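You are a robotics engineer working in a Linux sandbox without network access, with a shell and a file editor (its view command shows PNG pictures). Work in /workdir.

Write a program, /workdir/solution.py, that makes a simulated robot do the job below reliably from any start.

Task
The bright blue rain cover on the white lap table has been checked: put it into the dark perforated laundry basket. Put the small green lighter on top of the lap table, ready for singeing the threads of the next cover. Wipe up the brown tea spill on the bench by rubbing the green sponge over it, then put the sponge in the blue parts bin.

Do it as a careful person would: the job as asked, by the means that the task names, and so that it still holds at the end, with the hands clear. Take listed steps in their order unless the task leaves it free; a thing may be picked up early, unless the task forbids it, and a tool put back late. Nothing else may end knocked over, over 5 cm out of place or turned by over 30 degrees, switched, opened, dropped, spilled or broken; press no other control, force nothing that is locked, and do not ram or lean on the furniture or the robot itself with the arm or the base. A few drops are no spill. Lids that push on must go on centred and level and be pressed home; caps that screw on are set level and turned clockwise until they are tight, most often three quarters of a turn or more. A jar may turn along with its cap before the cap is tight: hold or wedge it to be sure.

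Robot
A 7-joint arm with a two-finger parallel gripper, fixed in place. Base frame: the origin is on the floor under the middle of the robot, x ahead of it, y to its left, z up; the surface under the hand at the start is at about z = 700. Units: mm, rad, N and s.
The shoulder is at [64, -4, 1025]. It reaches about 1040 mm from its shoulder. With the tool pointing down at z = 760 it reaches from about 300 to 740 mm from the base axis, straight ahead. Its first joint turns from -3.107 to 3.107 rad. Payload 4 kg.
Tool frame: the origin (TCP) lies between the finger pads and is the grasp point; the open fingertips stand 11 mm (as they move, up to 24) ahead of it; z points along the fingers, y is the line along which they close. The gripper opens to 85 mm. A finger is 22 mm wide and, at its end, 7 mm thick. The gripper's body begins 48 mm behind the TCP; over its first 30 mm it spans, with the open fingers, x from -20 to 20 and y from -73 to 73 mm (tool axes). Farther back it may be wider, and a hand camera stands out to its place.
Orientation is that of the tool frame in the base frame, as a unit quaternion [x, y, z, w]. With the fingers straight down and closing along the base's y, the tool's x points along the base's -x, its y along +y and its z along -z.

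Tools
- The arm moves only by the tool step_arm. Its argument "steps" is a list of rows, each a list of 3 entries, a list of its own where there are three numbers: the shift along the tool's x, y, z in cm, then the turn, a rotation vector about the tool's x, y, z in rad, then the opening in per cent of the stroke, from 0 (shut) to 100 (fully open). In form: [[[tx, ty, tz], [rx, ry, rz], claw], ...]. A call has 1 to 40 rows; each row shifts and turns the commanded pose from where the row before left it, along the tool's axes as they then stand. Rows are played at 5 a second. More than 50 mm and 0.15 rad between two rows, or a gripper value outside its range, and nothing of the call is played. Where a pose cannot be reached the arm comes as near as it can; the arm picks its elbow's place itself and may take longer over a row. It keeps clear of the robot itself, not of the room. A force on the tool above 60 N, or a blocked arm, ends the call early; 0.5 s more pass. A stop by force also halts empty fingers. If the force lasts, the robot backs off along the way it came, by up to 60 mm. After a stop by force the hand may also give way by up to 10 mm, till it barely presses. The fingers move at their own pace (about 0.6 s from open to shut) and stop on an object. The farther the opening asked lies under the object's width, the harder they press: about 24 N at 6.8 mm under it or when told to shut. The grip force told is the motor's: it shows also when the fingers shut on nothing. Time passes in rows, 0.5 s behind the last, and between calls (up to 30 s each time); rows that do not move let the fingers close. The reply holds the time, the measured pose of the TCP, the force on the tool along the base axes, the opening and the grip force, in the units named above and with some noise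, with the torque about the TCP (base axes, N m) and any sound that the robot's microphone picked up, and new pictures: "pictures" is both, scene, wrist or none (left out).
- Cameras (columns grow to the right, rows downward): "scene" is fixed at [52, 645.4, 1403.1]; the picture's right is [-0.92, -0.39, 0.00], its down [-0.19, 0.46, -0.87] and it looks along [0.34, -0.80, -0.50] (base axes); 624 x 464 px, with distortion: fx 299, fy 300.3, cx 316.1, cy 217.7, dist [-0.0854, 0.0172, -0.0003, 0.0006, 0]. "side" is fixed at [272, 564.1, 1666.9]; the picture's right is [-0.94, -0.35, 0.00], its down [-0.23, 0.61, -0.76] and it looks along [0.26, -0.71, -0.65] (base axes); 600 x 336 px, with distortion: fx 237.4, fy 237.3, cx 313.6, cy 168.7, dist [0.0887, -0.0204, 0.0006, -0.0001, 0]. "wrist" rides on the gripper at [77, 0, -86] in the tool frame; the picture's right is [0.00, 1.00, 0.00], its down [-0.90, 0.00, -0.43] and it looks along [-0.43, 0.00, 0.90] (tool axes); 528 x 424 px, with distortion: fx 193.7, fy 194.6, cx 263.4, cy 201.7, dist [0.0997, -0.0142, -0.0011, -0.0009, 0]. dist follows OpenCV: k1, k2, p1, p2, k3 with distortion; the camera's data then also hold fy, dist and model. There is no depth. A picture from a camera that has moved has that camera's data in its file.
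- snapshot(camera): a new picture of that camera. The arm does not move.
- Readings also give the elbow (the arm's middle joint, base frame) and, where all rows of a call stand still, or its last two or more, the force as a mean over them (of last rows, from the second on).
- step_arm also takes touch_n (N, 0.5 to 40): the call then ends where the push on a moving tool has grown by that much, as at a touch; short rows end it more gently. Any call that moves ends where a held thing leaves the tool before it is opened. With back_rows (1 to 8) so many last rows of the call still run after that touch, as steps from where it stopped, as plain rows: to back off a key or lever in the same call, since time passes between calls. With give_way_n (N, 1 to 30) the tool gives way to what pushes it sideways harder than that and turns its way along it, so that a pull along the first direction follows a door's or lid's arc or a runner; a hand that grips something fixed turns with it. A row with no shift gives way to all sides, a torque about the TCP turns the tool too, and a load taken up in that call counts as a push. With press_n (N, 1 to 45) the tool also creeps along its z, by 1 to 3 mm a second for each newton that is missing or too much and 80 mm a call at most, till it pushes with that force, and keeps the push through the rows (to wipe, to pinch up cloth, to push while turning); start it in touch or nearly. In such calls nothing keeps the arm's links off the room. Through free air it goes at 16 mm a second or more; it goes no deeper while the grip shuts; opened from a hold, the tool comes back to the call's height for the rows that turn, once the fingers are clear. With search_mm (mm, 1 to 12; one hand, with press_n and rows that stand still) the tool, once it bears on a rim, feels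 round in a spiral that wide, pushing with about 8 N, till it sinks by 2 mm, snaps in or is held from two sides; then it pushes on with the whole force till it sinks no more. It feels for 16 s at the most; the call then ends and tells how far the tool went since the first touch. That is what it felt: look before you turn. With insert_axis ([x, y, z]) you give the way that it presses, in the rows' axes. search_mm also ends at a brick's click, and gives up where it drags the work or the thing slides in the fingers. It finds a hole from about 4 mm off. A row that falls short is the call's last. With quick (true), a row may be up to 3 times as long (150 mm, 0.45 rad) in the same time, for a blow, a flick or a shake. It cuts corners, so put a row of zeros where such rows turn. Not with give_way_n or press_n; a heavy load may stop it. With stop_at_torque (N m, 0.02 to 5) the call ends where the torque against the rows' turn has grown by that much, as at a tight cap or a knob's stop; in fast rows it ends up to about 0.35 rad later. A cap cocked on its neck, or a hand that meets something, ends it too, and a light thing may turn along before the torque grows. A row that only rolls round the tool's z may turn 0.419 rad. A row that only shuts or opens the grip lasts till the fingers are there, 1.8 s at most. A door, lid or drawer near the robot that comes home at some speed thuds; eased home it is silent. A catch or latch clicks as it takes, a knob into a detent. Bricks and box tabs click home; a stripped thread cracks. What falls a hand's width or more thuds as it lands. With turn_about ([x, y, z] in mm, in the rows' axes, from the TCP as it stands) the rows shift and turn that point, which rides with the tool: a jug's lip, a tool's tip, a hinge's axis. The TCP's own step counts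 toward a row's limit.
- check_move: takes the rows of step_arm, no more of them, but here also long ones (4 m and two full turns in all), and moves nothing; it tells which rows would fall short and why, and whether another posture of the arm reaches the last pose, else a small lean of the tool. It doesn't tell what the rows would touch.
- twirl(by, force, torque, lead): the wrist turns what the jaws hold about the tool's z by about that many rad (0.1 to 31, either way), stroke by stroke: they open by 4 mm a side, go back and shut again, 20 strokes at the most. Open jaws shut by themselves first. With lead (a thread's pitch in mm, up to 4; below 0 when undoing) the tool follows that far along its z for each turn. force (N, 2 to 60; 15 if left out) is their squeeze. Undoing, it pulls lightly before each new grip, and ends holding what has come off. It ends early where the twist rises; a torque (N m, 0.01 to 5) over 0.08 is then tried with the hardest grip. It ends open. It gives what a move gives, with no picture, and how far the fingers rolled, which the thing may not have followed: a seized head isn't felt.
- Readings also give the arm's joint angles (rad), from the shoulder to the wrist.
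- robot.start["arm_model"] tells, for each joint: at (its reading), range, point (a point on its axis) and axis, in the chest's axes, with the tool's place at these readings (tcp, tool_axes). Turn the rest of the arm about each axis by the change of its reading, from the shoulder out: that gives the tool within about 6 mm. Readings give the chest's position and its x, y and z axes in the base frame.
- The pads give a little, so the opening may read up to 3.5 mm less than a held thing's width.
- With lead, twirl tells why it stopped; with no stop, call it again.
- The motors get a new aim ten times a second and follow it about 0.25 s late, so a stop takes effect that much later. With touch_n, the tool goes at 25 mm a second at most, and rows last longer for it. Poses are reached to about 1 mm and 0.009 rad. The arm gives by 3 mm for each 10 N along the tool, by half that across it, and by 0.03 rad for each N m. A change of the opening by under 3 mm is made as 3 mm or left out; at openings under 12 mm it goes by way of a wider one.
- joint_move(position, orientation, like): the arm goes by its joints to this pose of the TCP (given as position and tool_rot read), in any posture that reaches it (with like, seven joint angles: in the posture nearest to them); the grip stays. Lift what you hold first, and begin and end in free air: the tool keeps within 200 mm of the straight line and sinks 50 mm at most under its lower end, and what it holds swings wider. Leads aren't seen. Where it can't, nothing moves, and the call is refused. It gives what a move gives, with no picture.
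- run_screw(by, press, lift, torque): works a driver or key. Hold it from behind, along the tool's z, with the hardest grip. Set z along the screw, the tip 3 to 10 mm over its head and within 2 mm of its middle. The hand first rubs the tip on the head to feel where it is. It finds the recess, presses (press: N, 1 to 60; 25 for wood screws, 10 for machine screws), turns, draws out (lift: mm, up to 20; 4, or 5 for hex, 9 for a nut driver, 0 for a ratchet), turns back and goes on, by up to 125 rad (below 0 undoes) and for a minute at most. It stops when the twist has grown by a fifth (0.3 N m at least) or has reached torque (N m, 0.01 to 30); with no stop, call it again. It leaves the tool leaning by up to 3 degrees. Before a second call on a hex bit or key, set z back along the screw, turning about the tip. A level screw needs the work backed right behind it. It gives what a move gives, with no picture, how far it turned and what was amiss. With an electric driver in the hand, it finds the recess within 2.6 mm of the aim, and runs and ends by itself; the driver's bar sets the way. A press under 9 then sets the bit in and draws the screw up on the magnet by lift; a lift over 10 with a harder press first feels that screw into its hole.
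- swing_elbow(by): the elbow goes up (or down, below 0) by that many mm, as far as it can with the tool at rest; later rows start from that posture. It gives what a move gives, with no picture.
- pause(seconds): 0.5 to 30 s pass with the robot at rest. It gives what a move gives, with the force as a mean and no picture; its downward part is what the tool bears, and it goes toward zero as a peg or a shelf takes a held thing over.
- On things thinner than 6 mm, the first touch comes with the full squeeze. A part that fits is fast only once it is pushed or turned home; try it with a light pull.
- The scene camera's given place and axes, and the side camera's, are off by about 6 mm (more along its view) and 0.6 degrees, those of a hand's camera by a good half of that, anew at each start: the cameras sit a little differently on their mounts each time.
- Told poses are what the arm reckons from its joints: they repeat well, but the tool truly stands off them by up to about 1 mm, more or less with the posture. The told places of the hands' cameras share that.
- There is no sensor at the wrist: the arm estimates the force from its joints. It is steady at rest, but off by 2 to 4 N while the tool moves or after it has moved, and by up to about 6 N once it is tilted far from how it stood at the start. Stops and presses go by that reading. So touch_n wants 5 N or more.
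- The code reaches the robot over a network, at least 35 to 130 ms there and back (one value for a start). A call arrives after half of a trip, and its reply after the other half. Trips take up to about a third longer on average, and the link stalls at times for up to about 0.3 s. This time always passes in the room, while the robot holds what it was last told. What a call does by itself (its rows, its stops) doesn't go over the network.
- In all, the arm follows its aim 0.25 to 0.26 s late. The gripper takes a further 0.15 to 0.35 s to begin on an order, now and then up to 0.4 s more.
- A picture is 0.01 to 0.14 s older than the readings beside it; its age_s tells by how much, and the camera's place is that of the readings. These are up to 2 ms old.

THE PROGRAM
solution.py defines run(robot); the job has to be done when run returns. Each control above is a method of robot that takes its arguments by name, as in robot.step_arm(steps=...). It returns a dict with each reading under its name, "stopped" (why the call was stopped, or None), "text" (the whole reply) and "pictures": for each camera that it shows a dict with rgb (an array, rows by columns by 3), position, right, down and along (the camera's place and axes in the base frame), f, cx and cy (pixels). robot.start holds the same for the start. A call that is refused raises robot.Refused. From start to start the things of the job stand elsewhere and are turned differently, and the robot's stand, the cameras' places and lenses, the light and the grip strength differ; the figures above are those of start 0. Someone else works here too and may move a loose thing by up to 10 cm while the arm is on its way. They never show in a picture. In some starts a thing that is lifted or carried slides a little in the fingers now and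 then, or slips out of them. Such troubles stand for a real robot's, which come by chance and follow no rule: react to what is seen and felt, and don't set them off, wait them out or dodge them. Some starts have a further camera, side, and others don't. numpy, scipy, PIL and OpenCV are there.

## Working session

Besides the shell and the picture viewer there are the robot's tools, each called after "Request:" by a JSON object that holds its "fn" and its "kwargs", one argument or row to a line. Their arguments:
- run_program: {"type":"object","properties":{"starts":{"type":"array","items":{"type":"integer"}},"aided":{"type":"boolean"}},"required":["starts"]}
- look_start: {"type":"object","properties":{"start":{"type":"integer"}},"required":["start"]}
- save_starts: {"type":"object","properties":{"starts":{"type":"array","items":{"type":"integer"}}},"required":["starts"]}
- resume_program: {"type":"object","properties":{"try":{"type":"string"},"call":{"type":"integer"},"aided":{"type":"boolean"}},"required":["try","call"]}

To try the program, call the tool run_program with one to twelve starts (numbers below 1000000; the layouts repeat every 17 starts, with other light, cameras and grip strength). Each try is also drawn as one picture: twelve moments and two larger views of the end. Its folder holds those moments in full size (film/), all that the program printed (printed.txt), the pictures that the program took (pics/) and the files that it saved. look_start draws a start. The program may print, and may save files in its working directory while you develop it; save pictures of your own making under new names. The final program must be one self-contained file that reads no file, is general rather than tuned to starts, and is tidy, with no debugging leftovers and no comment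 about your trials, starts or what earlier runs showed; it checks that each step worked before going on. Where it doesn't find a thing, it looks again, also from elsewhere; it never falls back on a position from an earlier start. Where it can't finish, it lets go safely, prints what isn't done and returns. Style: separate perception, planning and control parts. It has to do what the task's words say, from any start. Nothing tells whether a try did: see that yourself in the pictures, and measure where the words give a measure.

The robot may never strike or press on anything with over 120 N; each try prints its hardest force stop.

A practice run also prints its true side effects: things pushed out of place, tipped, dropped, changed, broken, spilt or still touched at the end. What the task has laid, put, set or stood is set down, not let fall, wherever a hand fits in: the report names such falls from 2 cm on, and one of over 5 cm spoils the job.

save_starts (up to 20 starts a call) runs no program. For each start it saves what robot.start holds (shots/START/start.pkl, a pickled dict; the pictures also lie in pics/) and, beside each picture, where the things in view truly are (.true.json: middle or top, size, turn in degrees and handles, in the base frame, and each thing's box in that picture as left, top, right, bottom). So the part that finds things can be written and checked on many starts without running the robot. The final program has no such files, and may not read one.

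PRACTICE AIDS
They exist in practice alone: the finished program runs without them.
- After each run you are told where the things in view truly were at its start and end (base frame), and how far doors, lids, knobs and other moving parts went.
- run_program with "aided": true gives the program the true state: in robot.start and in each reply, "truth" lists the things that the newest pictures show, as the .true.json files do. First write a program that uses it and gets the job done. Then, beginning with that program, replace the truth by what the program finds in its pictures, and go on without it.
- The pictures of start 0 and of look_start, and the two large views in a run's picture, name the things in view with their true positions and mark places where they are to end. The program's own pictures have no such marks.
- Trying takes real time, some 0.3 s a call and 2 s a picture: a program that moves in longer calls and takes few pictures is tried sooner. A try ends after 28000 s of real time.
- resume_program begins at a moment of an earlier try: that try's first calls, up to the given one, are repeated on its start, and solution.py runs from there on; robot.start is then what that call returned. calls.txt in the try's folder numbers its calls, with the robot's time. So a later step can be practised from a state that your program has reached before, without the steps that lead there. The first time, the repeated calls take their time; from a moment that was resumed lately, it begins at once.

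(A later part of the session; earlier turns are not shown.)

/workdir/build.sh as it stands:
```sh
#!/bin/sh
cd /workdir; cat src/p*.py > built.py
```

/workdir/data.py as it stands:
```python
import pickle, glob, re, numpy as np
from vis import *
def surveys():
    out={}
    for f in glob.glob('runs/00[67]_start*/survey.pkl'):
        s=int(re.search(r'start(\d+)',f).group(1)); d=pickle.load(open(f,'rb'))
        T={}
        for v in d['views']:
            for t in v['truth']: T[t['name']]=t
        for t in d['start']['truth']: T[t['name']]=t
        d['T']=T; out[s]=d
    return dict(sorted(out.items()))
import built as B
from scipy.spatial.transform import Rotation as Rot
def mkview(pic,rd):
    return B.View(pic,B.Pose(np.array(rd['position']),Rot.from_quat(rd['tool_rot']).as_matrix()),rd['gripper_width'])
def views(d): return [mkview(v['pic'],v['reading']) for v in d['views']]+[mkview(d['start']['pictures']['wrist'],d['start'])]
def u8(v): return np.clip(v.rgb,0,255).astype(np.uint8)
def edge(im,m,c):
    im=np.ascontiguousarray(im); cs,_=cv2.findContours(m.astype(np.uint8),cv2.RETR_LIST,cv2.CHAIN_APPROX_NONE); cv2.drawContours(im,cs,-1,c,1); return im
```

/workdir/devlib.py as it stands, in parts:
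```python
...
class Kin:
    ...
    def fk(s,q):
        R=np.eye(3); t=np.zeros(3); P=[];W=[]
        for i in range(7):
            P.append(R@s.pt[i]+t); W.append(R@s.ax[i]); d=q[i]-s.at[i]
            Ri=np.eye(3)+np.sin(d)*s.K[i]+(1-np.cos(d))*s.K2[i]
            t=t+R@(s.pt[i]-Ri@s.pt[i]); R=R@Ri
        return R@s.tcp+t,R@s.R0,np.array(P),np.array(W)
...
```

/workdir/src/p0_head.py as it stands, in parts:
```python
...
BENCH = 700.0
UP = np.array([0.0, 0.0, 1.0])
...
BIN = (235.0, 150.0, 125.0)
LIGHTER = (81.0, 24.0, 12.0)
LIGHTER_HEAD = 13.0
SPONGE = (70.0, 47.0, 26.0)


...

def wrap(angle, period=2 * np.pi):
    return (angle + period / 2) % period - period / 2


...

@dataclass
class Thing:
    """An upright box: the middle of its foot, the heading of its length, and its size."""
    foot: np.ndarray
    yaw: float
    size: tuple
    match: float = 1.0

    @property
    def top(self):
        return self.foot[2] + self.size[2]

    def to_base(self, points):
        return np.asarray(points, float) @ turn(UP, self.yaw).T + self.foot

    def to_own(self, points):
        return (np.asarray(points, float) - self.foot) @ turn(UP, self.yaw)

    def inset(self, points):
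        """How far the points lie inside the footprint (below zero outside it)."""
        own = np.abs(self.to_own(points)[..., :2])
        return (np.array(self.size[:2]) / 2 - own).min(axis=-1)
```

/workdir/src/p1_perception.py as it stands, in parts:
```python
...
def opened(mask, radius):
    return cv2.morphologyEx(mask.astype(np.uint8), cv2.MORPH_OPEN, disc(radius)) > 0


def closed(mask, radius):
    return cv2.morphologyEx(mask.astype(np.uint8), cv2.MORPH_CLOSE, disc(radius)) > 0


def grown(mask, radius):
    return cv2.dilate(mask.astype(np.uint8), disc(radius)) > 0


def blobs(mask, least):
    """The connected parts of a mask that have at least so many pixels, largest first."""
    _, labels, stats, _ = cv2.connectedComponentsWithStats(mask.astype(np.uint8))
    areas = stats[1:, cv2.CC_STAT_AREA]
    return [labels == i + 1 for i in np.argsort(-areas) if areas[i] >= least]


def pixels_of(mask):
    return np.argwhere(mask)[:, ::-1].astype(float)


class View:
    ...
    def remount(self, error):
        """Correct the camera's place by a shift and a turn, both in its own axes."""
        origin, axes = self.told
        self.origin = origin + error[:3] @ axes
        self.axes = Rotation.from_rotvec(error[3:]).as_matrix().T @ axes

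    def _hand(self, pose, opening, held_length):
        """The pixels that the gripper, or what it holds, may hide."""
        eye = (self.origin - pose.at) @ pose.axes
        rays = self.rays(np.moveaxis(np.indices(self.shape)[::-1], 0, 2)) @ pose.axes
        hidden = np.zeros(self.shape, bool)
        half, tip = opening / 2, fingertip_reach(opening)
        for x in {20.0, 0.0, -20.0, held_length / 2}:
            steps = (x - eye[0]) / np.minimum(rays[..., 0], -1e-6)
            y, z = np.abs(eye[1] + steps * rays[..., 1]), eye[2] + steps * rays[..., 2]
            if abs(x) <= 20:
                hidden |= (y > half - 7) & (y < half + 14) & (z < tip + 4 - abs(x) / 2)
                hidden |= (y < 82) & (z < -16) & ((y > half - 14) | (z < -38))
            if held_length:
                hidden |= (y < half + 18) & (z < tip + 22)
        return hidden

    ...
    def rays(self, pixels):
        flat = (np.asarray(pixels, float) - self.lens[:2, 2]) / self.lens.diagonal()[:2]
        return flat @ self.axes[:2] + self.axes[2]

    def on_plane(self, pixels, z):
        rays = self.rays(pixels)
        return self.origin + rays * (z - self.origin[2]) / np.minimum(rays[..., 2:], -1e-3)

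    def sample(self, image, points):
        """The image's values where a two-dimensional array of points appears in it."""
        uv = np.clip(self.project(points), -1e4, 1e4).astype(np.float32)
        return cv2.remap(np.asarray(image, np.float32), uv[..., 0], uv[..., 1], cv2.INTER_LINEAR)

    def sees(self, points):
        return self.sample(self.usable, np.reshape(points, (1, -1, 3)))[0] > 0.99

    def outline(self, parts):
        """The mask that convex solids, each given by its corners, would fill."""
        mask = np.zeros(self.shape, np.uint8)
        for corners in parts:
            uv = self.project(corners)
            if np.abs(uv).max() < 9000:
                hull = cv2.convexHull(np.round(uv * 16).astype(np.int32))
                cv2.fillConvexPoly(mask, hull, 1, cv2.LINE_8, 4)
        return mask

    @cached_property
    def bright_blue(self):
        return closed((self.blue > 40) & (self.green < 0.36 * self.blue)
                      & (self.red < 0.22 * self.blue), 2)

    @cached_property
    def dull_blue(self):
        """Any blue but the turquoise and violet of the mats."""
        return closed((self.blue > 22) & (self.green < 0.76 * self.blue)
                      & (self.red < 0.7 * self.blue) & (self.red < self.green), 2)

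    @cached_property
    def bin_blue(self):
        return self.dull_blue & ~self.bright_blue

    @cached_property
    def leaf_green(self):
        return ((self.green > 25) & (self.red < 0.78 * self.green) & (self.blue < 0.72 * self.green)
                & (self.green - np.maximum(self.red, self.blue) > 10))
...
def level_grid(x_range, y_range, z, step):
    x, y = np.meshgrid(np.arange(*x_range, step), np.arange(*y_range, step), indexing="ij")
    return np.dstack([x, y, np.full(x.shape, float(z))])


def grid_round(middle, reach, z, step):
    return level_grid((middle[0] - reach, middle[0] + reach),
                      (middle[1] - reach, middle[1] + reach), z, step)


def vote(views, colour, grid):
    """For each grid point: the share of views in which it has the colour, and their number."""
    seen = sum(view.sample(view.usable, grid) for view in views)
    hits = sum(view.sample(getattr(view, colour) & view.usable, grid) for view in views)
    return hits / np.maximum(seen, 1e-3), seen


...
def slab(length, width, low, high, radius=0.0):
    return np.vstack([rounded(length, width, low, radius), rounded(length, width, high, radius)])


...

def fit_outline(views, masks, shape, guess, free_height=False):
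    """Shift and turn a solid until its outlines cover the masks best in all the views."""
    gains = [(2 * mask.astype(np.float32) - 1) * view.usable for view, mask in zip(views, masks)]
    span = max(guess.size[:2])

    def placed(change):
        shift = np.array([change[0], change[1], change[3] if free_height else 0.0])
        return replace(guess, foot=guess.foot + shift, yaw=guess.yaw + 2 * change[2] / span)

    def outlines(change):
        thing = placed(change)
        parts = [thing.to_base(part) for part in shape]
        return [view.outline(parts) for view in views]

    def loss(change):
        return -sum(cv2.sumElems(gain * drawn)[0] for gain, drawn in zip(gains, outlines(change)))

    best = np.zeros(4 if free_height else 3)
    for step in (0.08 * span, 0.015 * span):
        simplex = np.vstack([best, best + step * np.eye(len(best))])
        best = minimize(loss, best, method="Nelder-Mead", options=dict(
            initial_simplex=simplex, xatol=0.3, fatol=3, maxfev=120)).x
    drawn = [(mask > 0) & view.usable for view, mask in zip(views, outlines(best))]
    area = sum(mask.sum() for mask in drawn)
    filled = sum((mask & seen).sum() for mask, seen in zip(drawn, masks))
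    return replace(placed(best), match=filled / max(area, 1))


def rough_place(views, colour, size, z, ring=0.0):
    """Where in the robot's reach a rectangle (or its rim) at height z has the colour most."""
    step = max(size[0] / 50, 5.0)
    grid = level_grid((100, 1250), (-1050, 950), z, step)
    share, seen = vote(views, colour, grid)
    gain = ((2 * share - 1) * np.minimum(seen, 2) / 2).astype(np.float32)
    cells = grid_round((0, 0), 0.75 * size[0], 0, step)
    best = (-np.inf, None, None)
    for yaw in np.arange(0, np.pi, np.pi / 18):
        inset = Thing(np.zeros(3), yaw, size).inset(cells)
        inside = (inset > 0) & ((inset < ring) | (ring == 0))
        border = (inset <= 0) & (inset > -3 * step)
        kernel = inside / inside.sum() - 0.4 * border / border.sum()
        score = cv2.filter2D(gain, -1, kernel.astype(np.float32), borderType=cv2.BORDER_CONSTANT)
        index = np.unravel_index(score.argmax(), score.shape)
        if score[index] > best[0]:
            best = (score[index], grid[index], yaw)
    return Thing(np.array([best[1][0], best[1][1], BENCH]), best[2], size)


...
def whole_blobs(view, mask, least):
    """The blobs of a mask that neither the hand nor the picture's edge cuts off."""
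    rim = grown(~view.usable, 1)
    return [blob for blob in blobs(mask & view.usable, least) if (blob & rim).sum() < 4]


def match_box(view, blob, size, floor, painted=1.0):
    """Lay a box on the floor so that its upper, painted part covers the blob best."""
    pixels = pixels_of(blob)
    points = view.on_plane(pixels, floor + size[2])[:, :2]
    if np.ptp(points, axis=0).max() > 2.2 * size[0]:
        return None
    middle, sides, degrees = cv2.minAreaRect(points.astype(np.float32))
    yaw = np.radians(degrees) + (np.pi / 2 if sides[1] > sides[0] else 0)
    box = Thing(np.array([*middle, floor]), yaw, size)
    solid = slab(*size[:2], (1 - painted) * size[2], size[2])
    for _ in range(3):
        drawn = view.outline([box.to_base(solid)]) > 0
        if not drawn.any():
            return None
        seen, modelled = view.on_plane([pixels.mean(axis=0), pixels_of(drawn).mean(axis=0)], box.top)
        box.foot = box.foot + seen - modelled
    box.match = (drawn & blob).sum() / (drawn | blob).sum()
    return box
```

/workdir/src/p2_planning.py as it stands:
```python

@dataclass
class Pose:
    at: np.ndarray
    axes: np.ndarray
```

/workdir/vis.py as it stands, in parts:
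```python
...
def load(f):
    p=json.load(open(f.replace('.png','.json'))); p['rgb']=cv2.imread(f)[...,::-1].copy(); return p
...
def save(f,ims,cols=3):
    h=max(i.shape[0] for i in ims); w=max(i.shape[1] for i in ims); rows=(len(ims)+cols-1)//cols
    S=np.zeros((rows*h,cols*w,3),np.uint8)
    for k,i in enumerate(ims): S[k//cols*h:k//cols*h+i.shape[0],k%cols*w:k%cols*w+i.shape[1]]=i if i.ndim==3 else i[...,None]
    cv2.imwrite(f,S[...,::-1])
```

View /workdir/v/a.png

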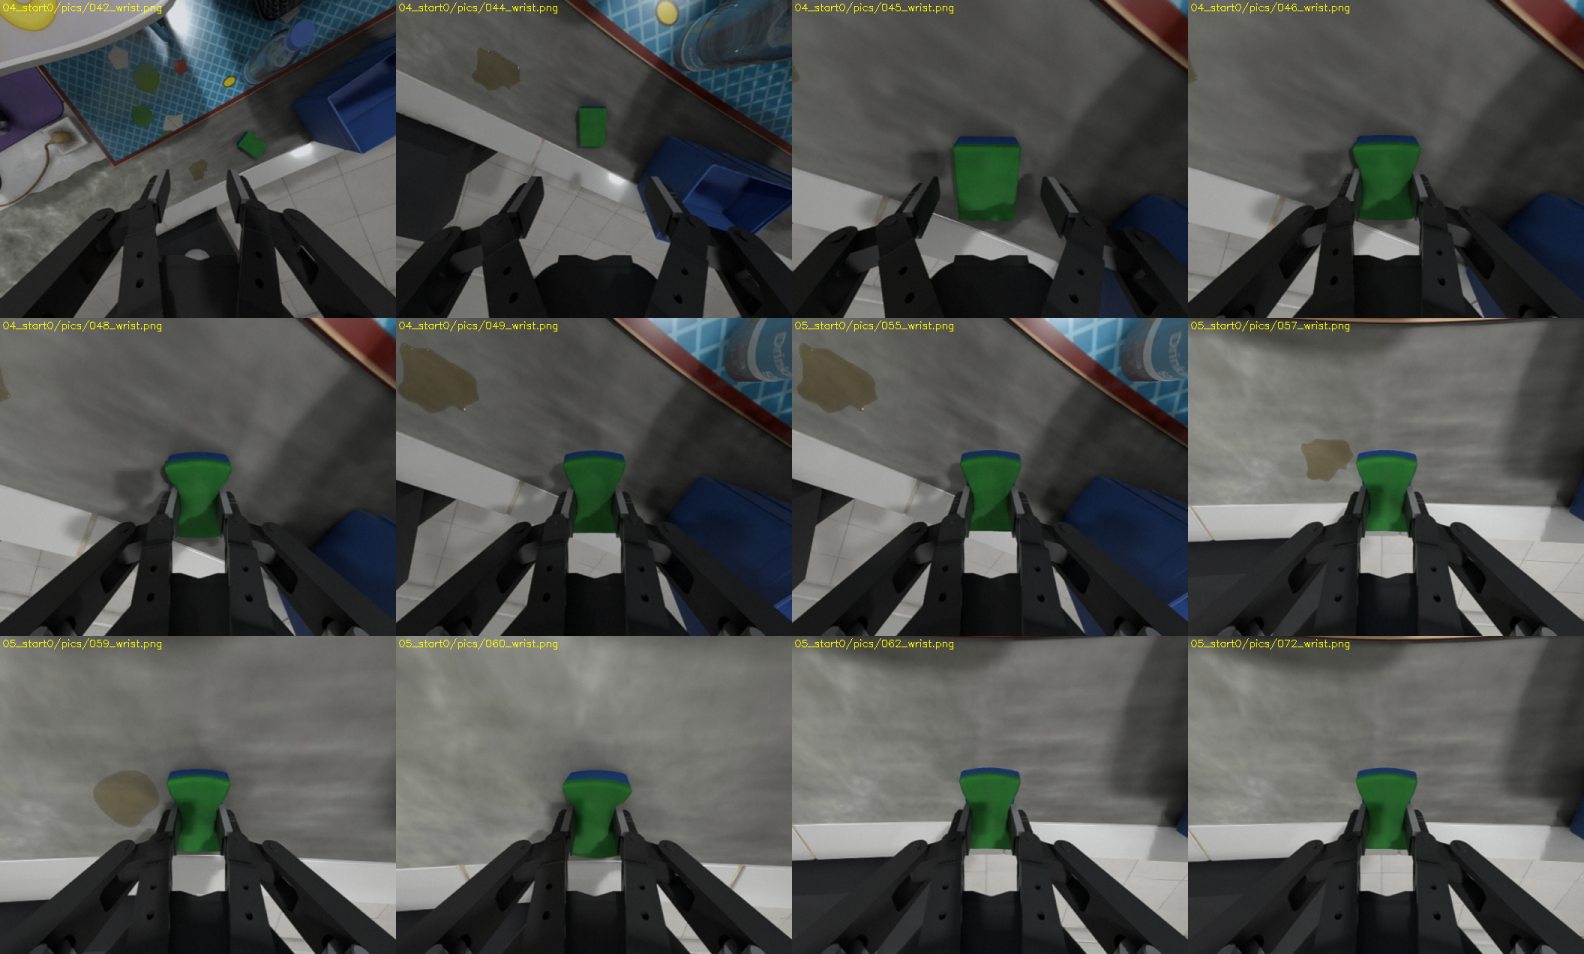

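```bash
cd /workdir; python - <<'E'
import re
p='src/p1_perception.py'; s=open(p).read()
s=s.replace("((y > half - 14) | (z < -38))","((y > half - 14) | (z < -47))")
s=s.replace("def fit_outline(views, masks, shape, guess, free_height=False):","def fit_outline(views, masks, shape, guess):")
s=s.replace("""        shift = np.array([change[0], change[1], change[3] if free_height else 0.0])
""","""        shift = np.array([change[0], change[1], 0.0])
""")
s=s.replace("np.zeros(4 if free_height else 3)","np.zeros(3)")
s=s.replace("np.eye(len(best))","np.eye(3)")
s=s.replace('''    @cached_property
    def dark(self):''','''    @cached_property
    def tea_brown(self):
        return ((self.blue < 0.85 * self.green) & (self.blue > 0.55 * self.green)
                & (self.red > 1.01 * self.green) & (self.red < 1.26 * self.green))

    @cached_property
    def grey(self):
        return np.ptp(self.rgb, axis=2) < 0.2 * self.rgb.max(axis=2)

    @cached_property
    def dark(self):''')
i=s.index("def match_box")
s=s[:i]+'''def match_box(view, blob, look, floor):
    """Lay a box on the floor so that its upper, painted part covers the blob best."""
    size, pixels = look.size, pixels_of(blob)
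    points = view.on_plane(pixels, floor + size[2])[:, :2]
    if not 0.5 * size[0] < np.ptp(points, axis=0).max() < 2.2 * size[0]:
        return None
    middle, sides, degrees = cv2.minAreaRect(points.astype(np.float32))
    yaw = np.radians(degrees) + (np.pi / 2 if sides[1] > sides[0] else 0)
    box = Thing(np.array([*middle, floor]), yaw, size)
    solid = slab(*size[:2], (1 - look.painted) * size[2], size[2])
    for _ in range(3):
        drawn = view.outline([box.to_base(solid)]) > 0
        if not drawn.any():
            return None
        seen, modelled = view.on_plane([pixels.mean(axis=0), pixels_of(drawn).mean(axis=0)], box.top)
        box.foot = box.foot + seen - modelled
    box.match = (drawn & blob).sum() / (drawn | blob).sum()
    return box


def has_black_head(view, box):
    """Whether one end of a green box runs on into a black piece, as the lighter's does."""
    patch = level_grid((-3, 4), (-3, 4), box.size[2], 3)
    brightness = view.rgb.max(axis=2)
    beyond = (box.size[0] + LIGHTER_HEAD) / 2
    body, *ends = (view.sample(brightness, box.to_base(patch + [x, 0, 0])).mean()
                   for x in (0, beyond, -beyond))
    return min(ends) < 0.7 * body


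def sightings(view, kind, floor):
    """The boxes of one kind that a view may show, each with how well it matches."""
    for look in kind.looks:
        for blob in whole_blobs(view, getattr(view, look.colour), 12):
            box = match_box(view, blob, look, floor)
            if box:
                redness = np.median(view.red[blob] / view.green[blob])
                right_shade = look.redness[0] < redness < look.redness[1]
                right_end = not kind.black_head or has_black_head(view, box)
                box.match *= look.likelihood * (1 if right_shade else 0.7) * (1 if right_end else 0.7)
                yield box


def find_box(views, kind, floor, allowed):
    """The likeliest box of one kind on a floor, among the places that are allowed."""
    seen = [[box for box in sightings(view, kind, floor) if allowed(box.foot)] for view in views]

    def support(box):
        same = [[other.match for other in boxes
                 if other.size == box.size and distance(other.foot, box.foot) < 25] for boxes in seen]
        return sum(max(matches) - kind.doubtful for matches in same if matches) + 0.1 * box.match

    best = max(itertools.chain(*seen), key=support, default=None)
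    return best if best and best.match > kind.doubtful and support(best) > 0.1 else None


def box_is_there(view, box, kind):
    """Whether the top of a box still shows its colour where it was found."""
    top = box.to_base(level_grid((-0.3, 0.31), (-0.3, 0.31), 1.0, 0.1) * box.size)
    return max(view.sample(getattr(view, look.colour), top).mean() for look in kind.looks) > 0.6


def between_fingers(view, pose, colours):
    """Whether one of the colours shows at the fingertips."""
    spots = pose.to_base(level_grid((8, 30), (-8, 9), 24, 2))
    return max(view.sample(getattr(view, colour), spots).mean() for colour in colours) > 0.25


def find_spill(views, allowed):
    """The points of the largest brown patch that lies on bare, grey bench."""
    grid = level_grid((100, 800), (-900, 900), BENCH, 3)
    brown, seen = vote(views, "tea_brown", grid)
    grey, _ = vote(views, "grey", grid)
    for blob in blobs(opened((brown > 0.55) & (seen > 1.5), 3), 60):
        surround = grown(blob, 8) & ~grown(blob, 3)
        if grey[surround].mean() > 0.6 and allowed(grid[blob].mean(axis=0)):
            return grid[grown(blob, 1)]
    return None


def spill_left(views, spill):
    """The points round a wiped spill that are still brown, and the share of it that was seen."""
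    grid = grid_round(spill.mean(axis=0), np.ptp(spill, axis=0).max() / 2 + 40, BENCH, 2)
    brown, seen = vote(views, "tea_brown", grid)
    in_sight = np.any([view.sees(spill) for view in views], axis=0)
    return grid[opened((brown > 0.55) & (seen > 0.9), 2)], in_sight.mean()


def floating_patches(views, colour, areas):
    """Middles of blobs of one colour and of a given true area that two views agree on."""
    spots = []
    for view in views:
        for blob in blobs(getattr(view, colour) & view.usable, 25):
            ray = view.rays(pixels_of(blob).mean(axis=0))
            length = np.linalg.norm(ray)
            spots.append((view.origin, ray / length, blob.sum() / view.lens[0, 0] ** 2 / length ** 3))
    for (start, ray, angle), (other_start, other_ray, other_angle) in itertools.combinations(spots, 2):
        if distance(start, other_start) < 60 or ray @ other_ray > 0.995:
            continue
        ranges = np.linalg.lstsq(np.column_stack([ray, -other_ray]), other_start - start, rcond=None)[0]
        ends = start + ranges[0] * ray, other_start + ranges[1] * other_ray
        small, large = sorted(np.array([angle, other_angle]) * ranges ** 2)
        agree = distance(*ends) < 6 + 0.25 * np.sqrt(small) and large < 2.5 * small
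        if agree and ranges.min() > 60 and areas[0] < small and large < areas[1]:
            yield np.mean(ends, axis=0)


def densest(points, radius):
    """The middle of the tightest crowd among the points, if there are any."""
    crowds = [[other for other in points if distance(point, other) < radius] for point in points]
    return np.median(max(crowds, key=len), axis=0) if crowds else None


def find_bottle(views, allowed):
    """The water bottle, by its blue cap."""
    caps = [point for point in floating_patches(views, "bin_blue", (400, 2600))
            if abs(point[2] - BENCH - BOTTLE[2]) < 35 and allowed(point)]
    cap = densest(caps, 25)
    return None if cap is None else Thing(np.array([cap[0], cap[1], BENCH]), 0.0, BOTTLE)


def locate_cover(views, allowed):
    """Roughly where in space the cover is, wherever it has come to lie."""
    patches = floating_patches(views, "bright_blue", (2000, 70000))
    return densest([point for point in patches if allowed(point)], 60)


@dataclass
class Cloth:
    """The points that a cloth covers on a level, and how far each is from its edge."""
    points: np.ndarray
    depth: np.ndarray

    @property
    def middle(self):
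        return np.average(self.points, axis=0, weights=self.depth ** 2)


def find_cloth(views, grid, allowed):
    """The largest bright blue patch on a level grid, among the places that are allowed."""
    step = distance(grid[0, 0], grid[0, 1])
    blue, _ = vote(views, "bright_blue", grid)
    patches = blobs(binary_fill_holes(closed((blue > 0.5) & allowed(grid), 2)), 1500 / step ** 2)
    if not patches:
        return None
    depth = cv2.distanceTransform(np.pad(patches[0], 1).astype(np.uint8), cv2.DIST_L2, 5)
    return Cloth(grid[patches[0]], step * depth[1:-1, 1:-1][patches[0]])
'''
open(p,'w').write(s)

p='src/p0_head.py'; s=open(p).read()
s=s.replace('''LIGHTER = (81.0, 24.0, 12.0)
LIGHTER_HEAD = 13.0
SPONGE = (70.0, 47.0, 26.0)
''','''BOTTLE = (66.0, 66.0, 195.0)
LIGHTER_HEAD = 13.0


@dataclass(frozen=True)
class Look:
    """One way in which a small thing can lie, and how it then appears from above."""
    colour: str
    size: tuple
    painted: float      # the upper share of its height that has the colour
    redness: tuple      # the range of red over green
    likelihood: float = 1.0


@dataclass(frozen=True)
class Kind:
    """A small thing: how to know it and how to hold it."""
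    name: str
    looks: tuple
    doubtful: float     # the match below which a blob is not taken for it
    black_head: bool
    squeeze: float      # the opening to ask for, as a share of its width
    tip_gap: float      # the fingertips' height over the floor in a grip
    lean: float         # the lean of the hand that suits its later use


LIGHTER = Kind("lighter", (Look("leaf_green", (68.0, 24.0, 12.0), 1.0, (0.3, 0.7)),
                           Look("leaf_green", (68.0, 12.0, 24.0), 1.0, (0.3, 0.7), 0.9)),
               doubtful=0.5, black_head=True, squeeze=0.0, tip_gap=3.0, lean=0.3)
SPONGE = Kind("sponge", (Look("leaf_green", (70.0, 47.0, 26.0), 0.35, (0.2, 0.52)),
                         Look("bin_blue", (70.0, 47.0, 26.0), 0.7, (0.3, 0.9), 0.85)),
              doubtful=0.62, black_head=False, squeeze=0.56, tip_gap=8.0, lean=0.0)
''')
s=s.replace('''def wrap(''','''def distance(a, b):
    return float(np.linalg.norm(np.subtract(a, b)))


def wrap(''')
s=s.replace('''@dataclass
class Thing:''','''@dataclass
class Pose:
    """The place of the TCP, and the tool's axes as columns."""
    at: np.ndarray
    axes: np.ndarray

    def to_base(self, points):
        return np.asarray(points, float) @ self.axes.T + self.at

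    def raised(self, height):
        return Pose(self.at + height * UP, self.axes)

    def turn_to(self, other):
        """The rotation vector, in this pose's axes, that leads to the other's axes."""
        return Rotation.from_matrix(self.axes.T @ other.axes).as_rotvec()


@dataclass
class Thing:''')
open(p,'w').write(s)
open('src/p2_planning.py','w').write('')
E
./build.sh; cat > t10.py <<'E'
from data import *
import time
S=surveys(); M=pickle.load(open('mount.pkl','rb'))
for s,d in S.items():
    T=d['T']; vs=views(d)[:7]
    for v in vs: v.remount(M[s])
    t0=time.time()
    sh=np.array(T['scouring sponge']['centre'])-[330,-330,713]
    table=B.Thing(np.array([800,0,700.])+sh,np.pi/2,B.TABLE)
    ok=lambda p: 120<p[0]<800 and table.inset(p)<0
    L=B.find_box(vs,B.LIGHTER,700,ok); P=B.find_box(vs,B.SPONGE,700,ok); t1=time.time()
    sp=B.find_spill(vs,ok)
    bn=B.Thing(np.array([*T['parts bin']['centre'][:2],700]),np.radians(T['parts bin']['yaw']-90),B.BIN)
    bo=B.find_bottle(vs,lambda p: ok(p) and bn.inset(p)<-20)
    c=B.locate_cover(vs,lambda p: np.hypot(p[0]-60,p[1])<1000 and p[2]>690)
    cl=B.find_cloth(vs,B.grid_round(table.foot,350,965,5),lambda g: table.inset(g)>0)
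    e=lambda b,n:None if b is None else ((b.foot-T[n]['centre'])[:2].round(),round(b.match,2),b.size[1])
    print(s,'L',e(L,'thread lighter'),'S',e(P,'scouring sponge'),'spill',None if sp is None else ((sp.mean(0)-sh)[:2].round(),np.ptp(sp,axis=0)[:2]),'bot',None if bo is None else (bo.foot-sh-[508,-408,700])[:2].round(),'cov',None if c is None else (c-sh).round(),(cl.middle-sh).round(),cl.depth.max().round(),'t %.1f %.1f'%(t1-t0,time.time()-t1))
E
python t10.py
```

```text
17 L (array([-6., -6.]), np.float64(0.72), 24.0) S (array([-4., -0.]), np.float64(0.91), 47.0) spill (array([ 326., -148.]), array([57., 60.])) bot [-3. -0.] cov [828.  89. 978.] [842.  99. 965.] 95.0 t 0.6 0.5
18 L (array([-5.,  8.]), np.float64(0.73), 24.0) S (array([-0.,  1.]), np.float64(0.96), 47.0) spill (array([ 329., -147.]), array([54., 60.])) bot [-1. -0.] cov [835.  77. 971.] [842.  93. 965.] 95.0 t 0.6 0.4
19 L (array([-1., -5.]), np.float64(0.76), 24.0) S (array([-1., -1.]), np.float64(0.95), 47.0) spill (array([ 328., -149.]), array([57., 57.])) bot [-1. -1.] cov [838.  84. 965.] [843.  96. 965.] 95.0 t 0.7 0.4
20 L (array([ 1., -4.]), np.float64(0.81), 24.0) S (array([0., 1.]), np.float64(0.94), 47.0) spill (array([ 331., -146.]), array([51., 51.])) bot [-0. -1.] cov [836.  88. 972.] [846.  99. 965.] 95.0 t 0.6 0.4
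21 L (array([-1., -4.]), np.float64(0.78), 24.0) S (array([-2.,  2.]), np.float64(0.92), 47.0) spill (array([ 329., -147.]), array([60., 60.])) bot [-0.  0.] cov [835.  79. 973.] [844.  95. 965.] 97.0 t 0.5 0.4
22 L (array([ 4., -2.]), np.float64(0.74), 24.0) S (array([ 2., -1.]), np.float64(0.94), 47.0) spill (array([ 330., -148.]), array([57., 63.])) bot [ 1. -0.] cov [844.  86. 961.] [845.  98. 965.] 97.0 t 0.7 0.4
23 L (array([ 1., -4.]), np.float64(0.81), 24.0) S (array([-1.,  0.]), np.float64(0.96), 47.0) spill (array([ 329., -146.]), array([57., 57.])) bot [-1.  0.] cov [842.  86. 962.] [845.  98. 965.] 97.0 t 0.6 0.4
24 L (array([-5.,  4.]), np.float64(0.72), 24.0) S (array([ 1., -1.]), np.float64(0.92), 47.0) spill (array([ 330., -146.]), array([54., 60.])) bot [ 1. -2.] cov [842.  84. 965.] [845.  94. 965.] 95.0 t 0.6 0.4
25 L (array([-4., -6.]), np.float64(0.77), 12.0) S (array([-3.,  1.]), np.float64(0.94), 47.0) spill (array([546., 588.]), array([72., 60.])) bot [-2. -1.] cov [833.  81. 973.] [842.  95. 965.] 95.0 t 0.5 0.4
26 L (array([8., 4.]), np.float64(0.76), 24.0) S (array([0., 2.]), np.float64(0.94), 47.0) spill (array([ 330., -145.]), array([57., 57.])) bot [1. 0.] cov [836.  79. 974.] [846.  96. 965.] 95.0 t 0.5 0.4
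27 L (array([-9.,  0.]), np.float64(0.79), 24.0) S (array([-1., -0.]), np.float64(0.95), 47.0) spill (array([ 329., -148.]), array([54., 57.])) bot [ 1. -1.] cov [836.  80. 970.] [843.  94. 965.] 95.0 t 0.6 0.4
28 L (array([-1.,  0.]), np.float64(0.74), 12.0) S (array([3., 1.]), np.float64(0.95), 47.0) spill (array([ 332., -146.]), array([57., 57.])) bot [3. 0.] cov [848.  88. 957.] [847. 100. 965.] 95.0 t 0.6 0.4
29 L (array([-7.,  2.]), np.float64(0.75), 24.0) S (array([-1.,  3.]), np.float64(0.93), 47.0) spill (array([ 328., -146.]), array([54., 57.])) bot [-0.  2.] cov [833.  81. 974.] [843.  97. 965.] 97.0 t 0.6 0.4
30 L (array([6., 2.]), np.float64(0.73), 12.0) S (array([-1.,  3.]), np.float64(0.93), 47.0) spill (array([ 328., -146.]), array([54., 57.])) bot [1. 2.] cov [835.  82. 972.] [843.  97. 965.] 97.0 t 0.6 0.4
31 L (array([-5.,  5.]), np.float64(0.71), 24.0) S (array([1., 2.]), np.float64(0.95), 47.0) spill (array([ 330., -146.]), array([57., 57.])) bot [0. 2.] cov [846.  87. 956.] [845.  99. 965.] 95.0 t 0.6 0.4
32 L (array([ 0., -3.]), np.float64(0.81), 24.0) S (array([-0.,  1.]), np.float64(0.95), 47.0) spill (array([ 330., -147.]), array([57., 57.])) bot [-1. -0.] cov [835.  79. 974.] [845.  97. 965.] 95.0 t 0.6 0.3
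33 L (array([-5.,  2.]), np.float64(0.66), 12.0) S (array([-0.,  1.]), np.float64(0.96), 47.0) spill (array([542., 594.]), array([81., 57.])) bot [1. 1.] cov [853.  86. 948.] [843.  97. 965.] 93.0 t 0.6 0.4
```

```bash
cd /workdir; cat > t11.py <<'E'
from data import *
S=surveys(); M=pickle.load(open('mount.pkl','rb'))
ims=[]
for s,d in S.items():
    T=d['T']; vs=views(d)[:7]
    for v in vs: v.remount(M[s])
    sh=np.array(T['scouring sponge']['centre'])-[330,-330,713]
    grid=B.level_grid((100,800),(-900,1100),700,3)
    brown,seen=B.vote(vs,'tea_brown',grid); grey,_=B.vote(vs,'grey',grid)
    W=[v.sample(v.usable,grid) for v in vs]
    mos=sum(v.sample(v.rgb,grid)*w[...,None] for v,w in zip(vs,W))/np.maximum(sum(W),1e-3)[...,None]
    if s in(25,33): ims+= [np.clip(mos,0,255).astype(np.uint8),(brown*255).astype(np.uint8)]
    for blob in B.blobs(B.opened((brown>0.55)&(seen>1.5),3),60):
        ring=B.grown(blob,8)&~B.grown(blob,3); b=mos.mean(2)
        c=mos[blob].mean(0)
        print(s,(grid[blob].mean(0)-sh)[:2].round(),'area',blob.sum(),'share %.2f ringbrown %.2f grey %.2f rel %.2f sd %.2f ringsd %.2f R/G %.2f B/G %.2f seen %.1f'%(brown[blob].mean(),brown[ring].mean(),grey[ring].mean(),b[blob].mean()/b[ring].mean(),b[blob].std()/b[blob].mean(),b[ring].std()/b[ring].mean(),c[0]/c[1],c[2]/c[1],seen[blob].mean()))
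save('v/a.png',ims,2)
E
python t11.py
```

```text
17 [ 326. -148.] area 233 share 0.97 ringbrown 0.00 grey 1.00 rel 0.76 sd 0.04 ringsd 0.04 R/G 1.07 B/G 0.80 seen 2.0
17 [602. 142.] area 95 share 0.77 ringbrown 0.11 grey 0.87 rel 0.73 sd 0.05 ringsd 0.12 R/G 1.13 B/G 0.78 seen 5.0
17 [553. 593.] area 76 share 0.95 ringbrown 0.45 grey 0.54 rel 1.14 sd 0.22 ringsd 0.48 R/G 1.13 B/G 0.71 seen 2.0
18 [ 329. -147.] area 237 share 0.98 ringbrown 0.00 grey 1.00 rel 0.75 sd 0.04 ringsd 0.05 R/G 1.06 B/G 0.81 seen 2.0
18 [605. 158.] area 130 share 0.85 ringbrown 0.02 grey 0.98 rel 0.68 sd 0.09 ringsd 0.11 R/G 1.13 B/G 0.77 seen 4.0
19 [ 328. -149.] area 230 share 0.98 ringbrown 0.00 grey 1.00 rel 0.77 sd 0.03 ringsd 0.04 R/G 1.07 B/G 0.81 seen 2.5
19 [604. 144.] area 118 share 0.84 ringbrown 0.06 grey 0.92 rel 0.73 sd 0.05 ringsd 0.11 R/G 1.13 B/G 0.77 seen 5.0
20 [ 331. -146.] area 181 share 0.96 ringbrown 0.00 grey 1.00 rel 0.78 sd 0.03 ringsd 0.03 R/G 1.05 B/G 0.82 seen 2.0
20 [543. 586.] area 177 share 0.97 ringbrown 0.25 grey 0.75 rel 1.05 sd 0.14 ringsd 0.47 R/G 1.14 B/G 0.71 seen 2.0
20 [605. 141.] area 118 share 0.80 ringbrown 0.07 grey 0.91 rel 0.72 sd 0.03 ringsd 0.11 R/G 1.13 B/G 0.77 seen 5.0
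21 [ 329. -147.] area 254 share 0.97 ringbrown 0.00 grey 1.00 rel 0.76 sd 0.04 ringsd 0.04 R/G 1.07 B/G 0.80 seen 2.0
21 [606. 156.] area 126 share 0.80 ringbrown 0.06 grey 0.92 rel 0.72 sd 0.07 ringsd 0.11 R/G 1.13 B/G 0.78 seen 4.0
22 [ 330. -148.] area 255 share 0.97 ringbrown 0.00 grey 1.00 rel 0.76 sd 0.03 ringsd 0.04 R/G 1.06 B/G 0.80 seen 2.4
22 [604. 146.] area 116 share 0.82 ringbrown 0.08 grey 0.90 rel 0.73 sd 0.04 ringsd 0.10 R/G 1.13 B/G 0.76 seen 5.0
23 [ 329. -147.] area 237 share 0.94 ringbrown 0.00 grey 1.00 rel 0.75 sd 0.07 ringsd 0.04 R/G 1.06 B/G 0.81 seen 2.8
23 [605. 145.] area 114 share 0.84 ringbrown 0.07 grey 0.92 rel 0.73 sd 0.03 ringsd 0.11 R/G 1.14 B/G 0.76 seen 4.8
24 [ 330. -146.] area 240 share 0.96 ringbrown 0.00 grey 1.00 rel 0.76 sd 0.04 ringsd 0.04 R/G 1.07 B/G 0.81 seen 2.3
24 [553. 580.] area 138 share 0.97 ringbrown 0.30 grey 0.69 rel 0.85 sd 0.34 ringsd 0.47 R/G 1.14 B/G 0.71 seen 2.0
24 [606. 147.] area 119 share 0.86 ringbrown 0.06 grey 0.93 rel 0.71 sd 0.06 ringsd 0.11 R/G 1.14 B/G 0.76 seen 4.0
25 [546. 588.] area 260 share 0.97 ringbrown 0.13 grey 0.86 rel 0.83 sd 0.33 ringsd 0.45 R/G 1.14 B/G 0.70 seen 2.0
25 [ 327. -149.] area 237 share 0.93 ringbrown 0.00 grey 1.00 rel 0.75 sd 0.04 ringsd 0.03 R/G 1.06 B/G 0.81 seen 2.8
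25 [604. 149.] area 117 share 0.81 ringbrown 0.07 grey 0.92 rel 0.72 sd 0.05 ringsd 0.11 R/G 1.13 B/G 0.77 seen 4.0
26 [ 330. -146.] area 239 share 0.97 ringbrown 0.00 grey 1.00 rel 0.76 sd 0.04 ringsd 0.04 R/G 1.07 B/G 0.81 seen 2.0
26 [607. 154.] area 124 share 0.80 ringbrown 0.07 grey 0.92 rel 0.70 sd 0.06 ringsd 0.11 R/G 1.13 B/G 0.78 seen 3.9
27 [ 329. -148.] area 223 share 0.98 ringbrown 0.00 grey 1.00 rel 0.76 sd 0.03 ringsd 0.04 R/G 1.06 B/G 0.81 seen 2.0
27 [604. 155.] area 132 share 0.81 ringbrown 0.06 grey 0.94 rel 0.70 sd 0.06 ringsd 0.11 R/G 1.13 B/G 0.78 seen 3.9
28 [ 332. -146.] area 216 share 0.93 ringbrown 0.00 grey 1.00 rel 0.76 sd 0.06 ringsd 0.06 R/G 1.07 B/G 0.81 seen 2.5
28 [560. 598.] area 160 share 0.96 ringbrown 0.30 grey 0.69 rel 0.84 sd 0.39 ringsd 0.46 R/G 1.13 B/G 0.71 seen 2.0
28 [607. 145.] area 107 share 0.84 ringbrown 0.06 grey 0.92 rel 0.71 sd 0.03 ringsd 0.10 R/G 1.14 B/G 0.76 seen 4.6
29 [ 328. -146.] area 224 share 0.97 ringbrown 0.00 grey 1.00 rel 0.77 sd 0.04 ringsd 0.06 R/G 1.06 B/G 0.81 seen 2.0
29 [605. 153.] area 108 share 0.79 ringbrown 0.08 grey 0.92 rel 0.74 sd 0.05 ringsd 0.12 R/G 1.13 B/G 0.78 seen 3.8
30 [ 328. -146.] area 230 share 0.98 ringbrown 0.00 grey 1.00 rel 0.77 sd 0.04 ringsd 0.07 R/G 1.07 B/G 0.81 seen 2.0
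30 [607. 154.] area 100 share 0.81 ringbrown 0.09 grey 0.90 rel 0.73 sd 0.05 ringsd 0.12 R/G 1.13 B/G 0.78 seen 4.0
31 [ 330. -146.] area 226 share 0.91 ringbrown 0.00 grey 1.00 rel 0.76 sd 0.06 ringsd 0.05 R/G 1.06 B/G 0.81 seen 2.7
31 [562. 600.] area 125 share 0.95 ringbrown 0.30 grey 0.69 rel 0.82 sd 0.48 ringsd 0.48 R/G 1.13 B/G 0.71 seen 2.0
31 [606. 146.] area 120 share 0.81 ringbrown 0.06 grey 0.92 rel 0.71 sd 0.05 ringsd 0.10 R/G 1.14 B/G 0.77 seen 4.6
32 [ 330. -147.] area 218 share 0.98 ringbrown 0.00 grey 1.00 rel 0.78 sd 0.04 ringsd 0.06 R/G 1.07 B/G 0.81 seen 2.0
32 [604. 153.] area 125 share 0.94 ringbrown 0.03 grey 0.96 rel 0.70 sd 0.11 ringsd 0.10 R/G 1.14 B/G 0.76 seen 2.2
33 [542. 594.] area 357 share 0.97 ringbrown 0.04 grey 0.96 rel 0.87 sd 0.27 ringsd 0.42 R/G 1.14 B/G 0.71 seen 2.0
33 [ 330. -146.] area 219 share 0.97 ringbrown 0.00 grey 1.00 rel 0.76 sd 0.04 ringsd 0.04 R/G 1.07 B/G 0.80 seen 2.9
33 [609. 148.] area 119 share 0.82 ringbrown 0.06 grey 0.93 rel 0.72 sd 0.04 ringsd 0.11 R/G 1.14 B/G 0.77 seen 4.1
```

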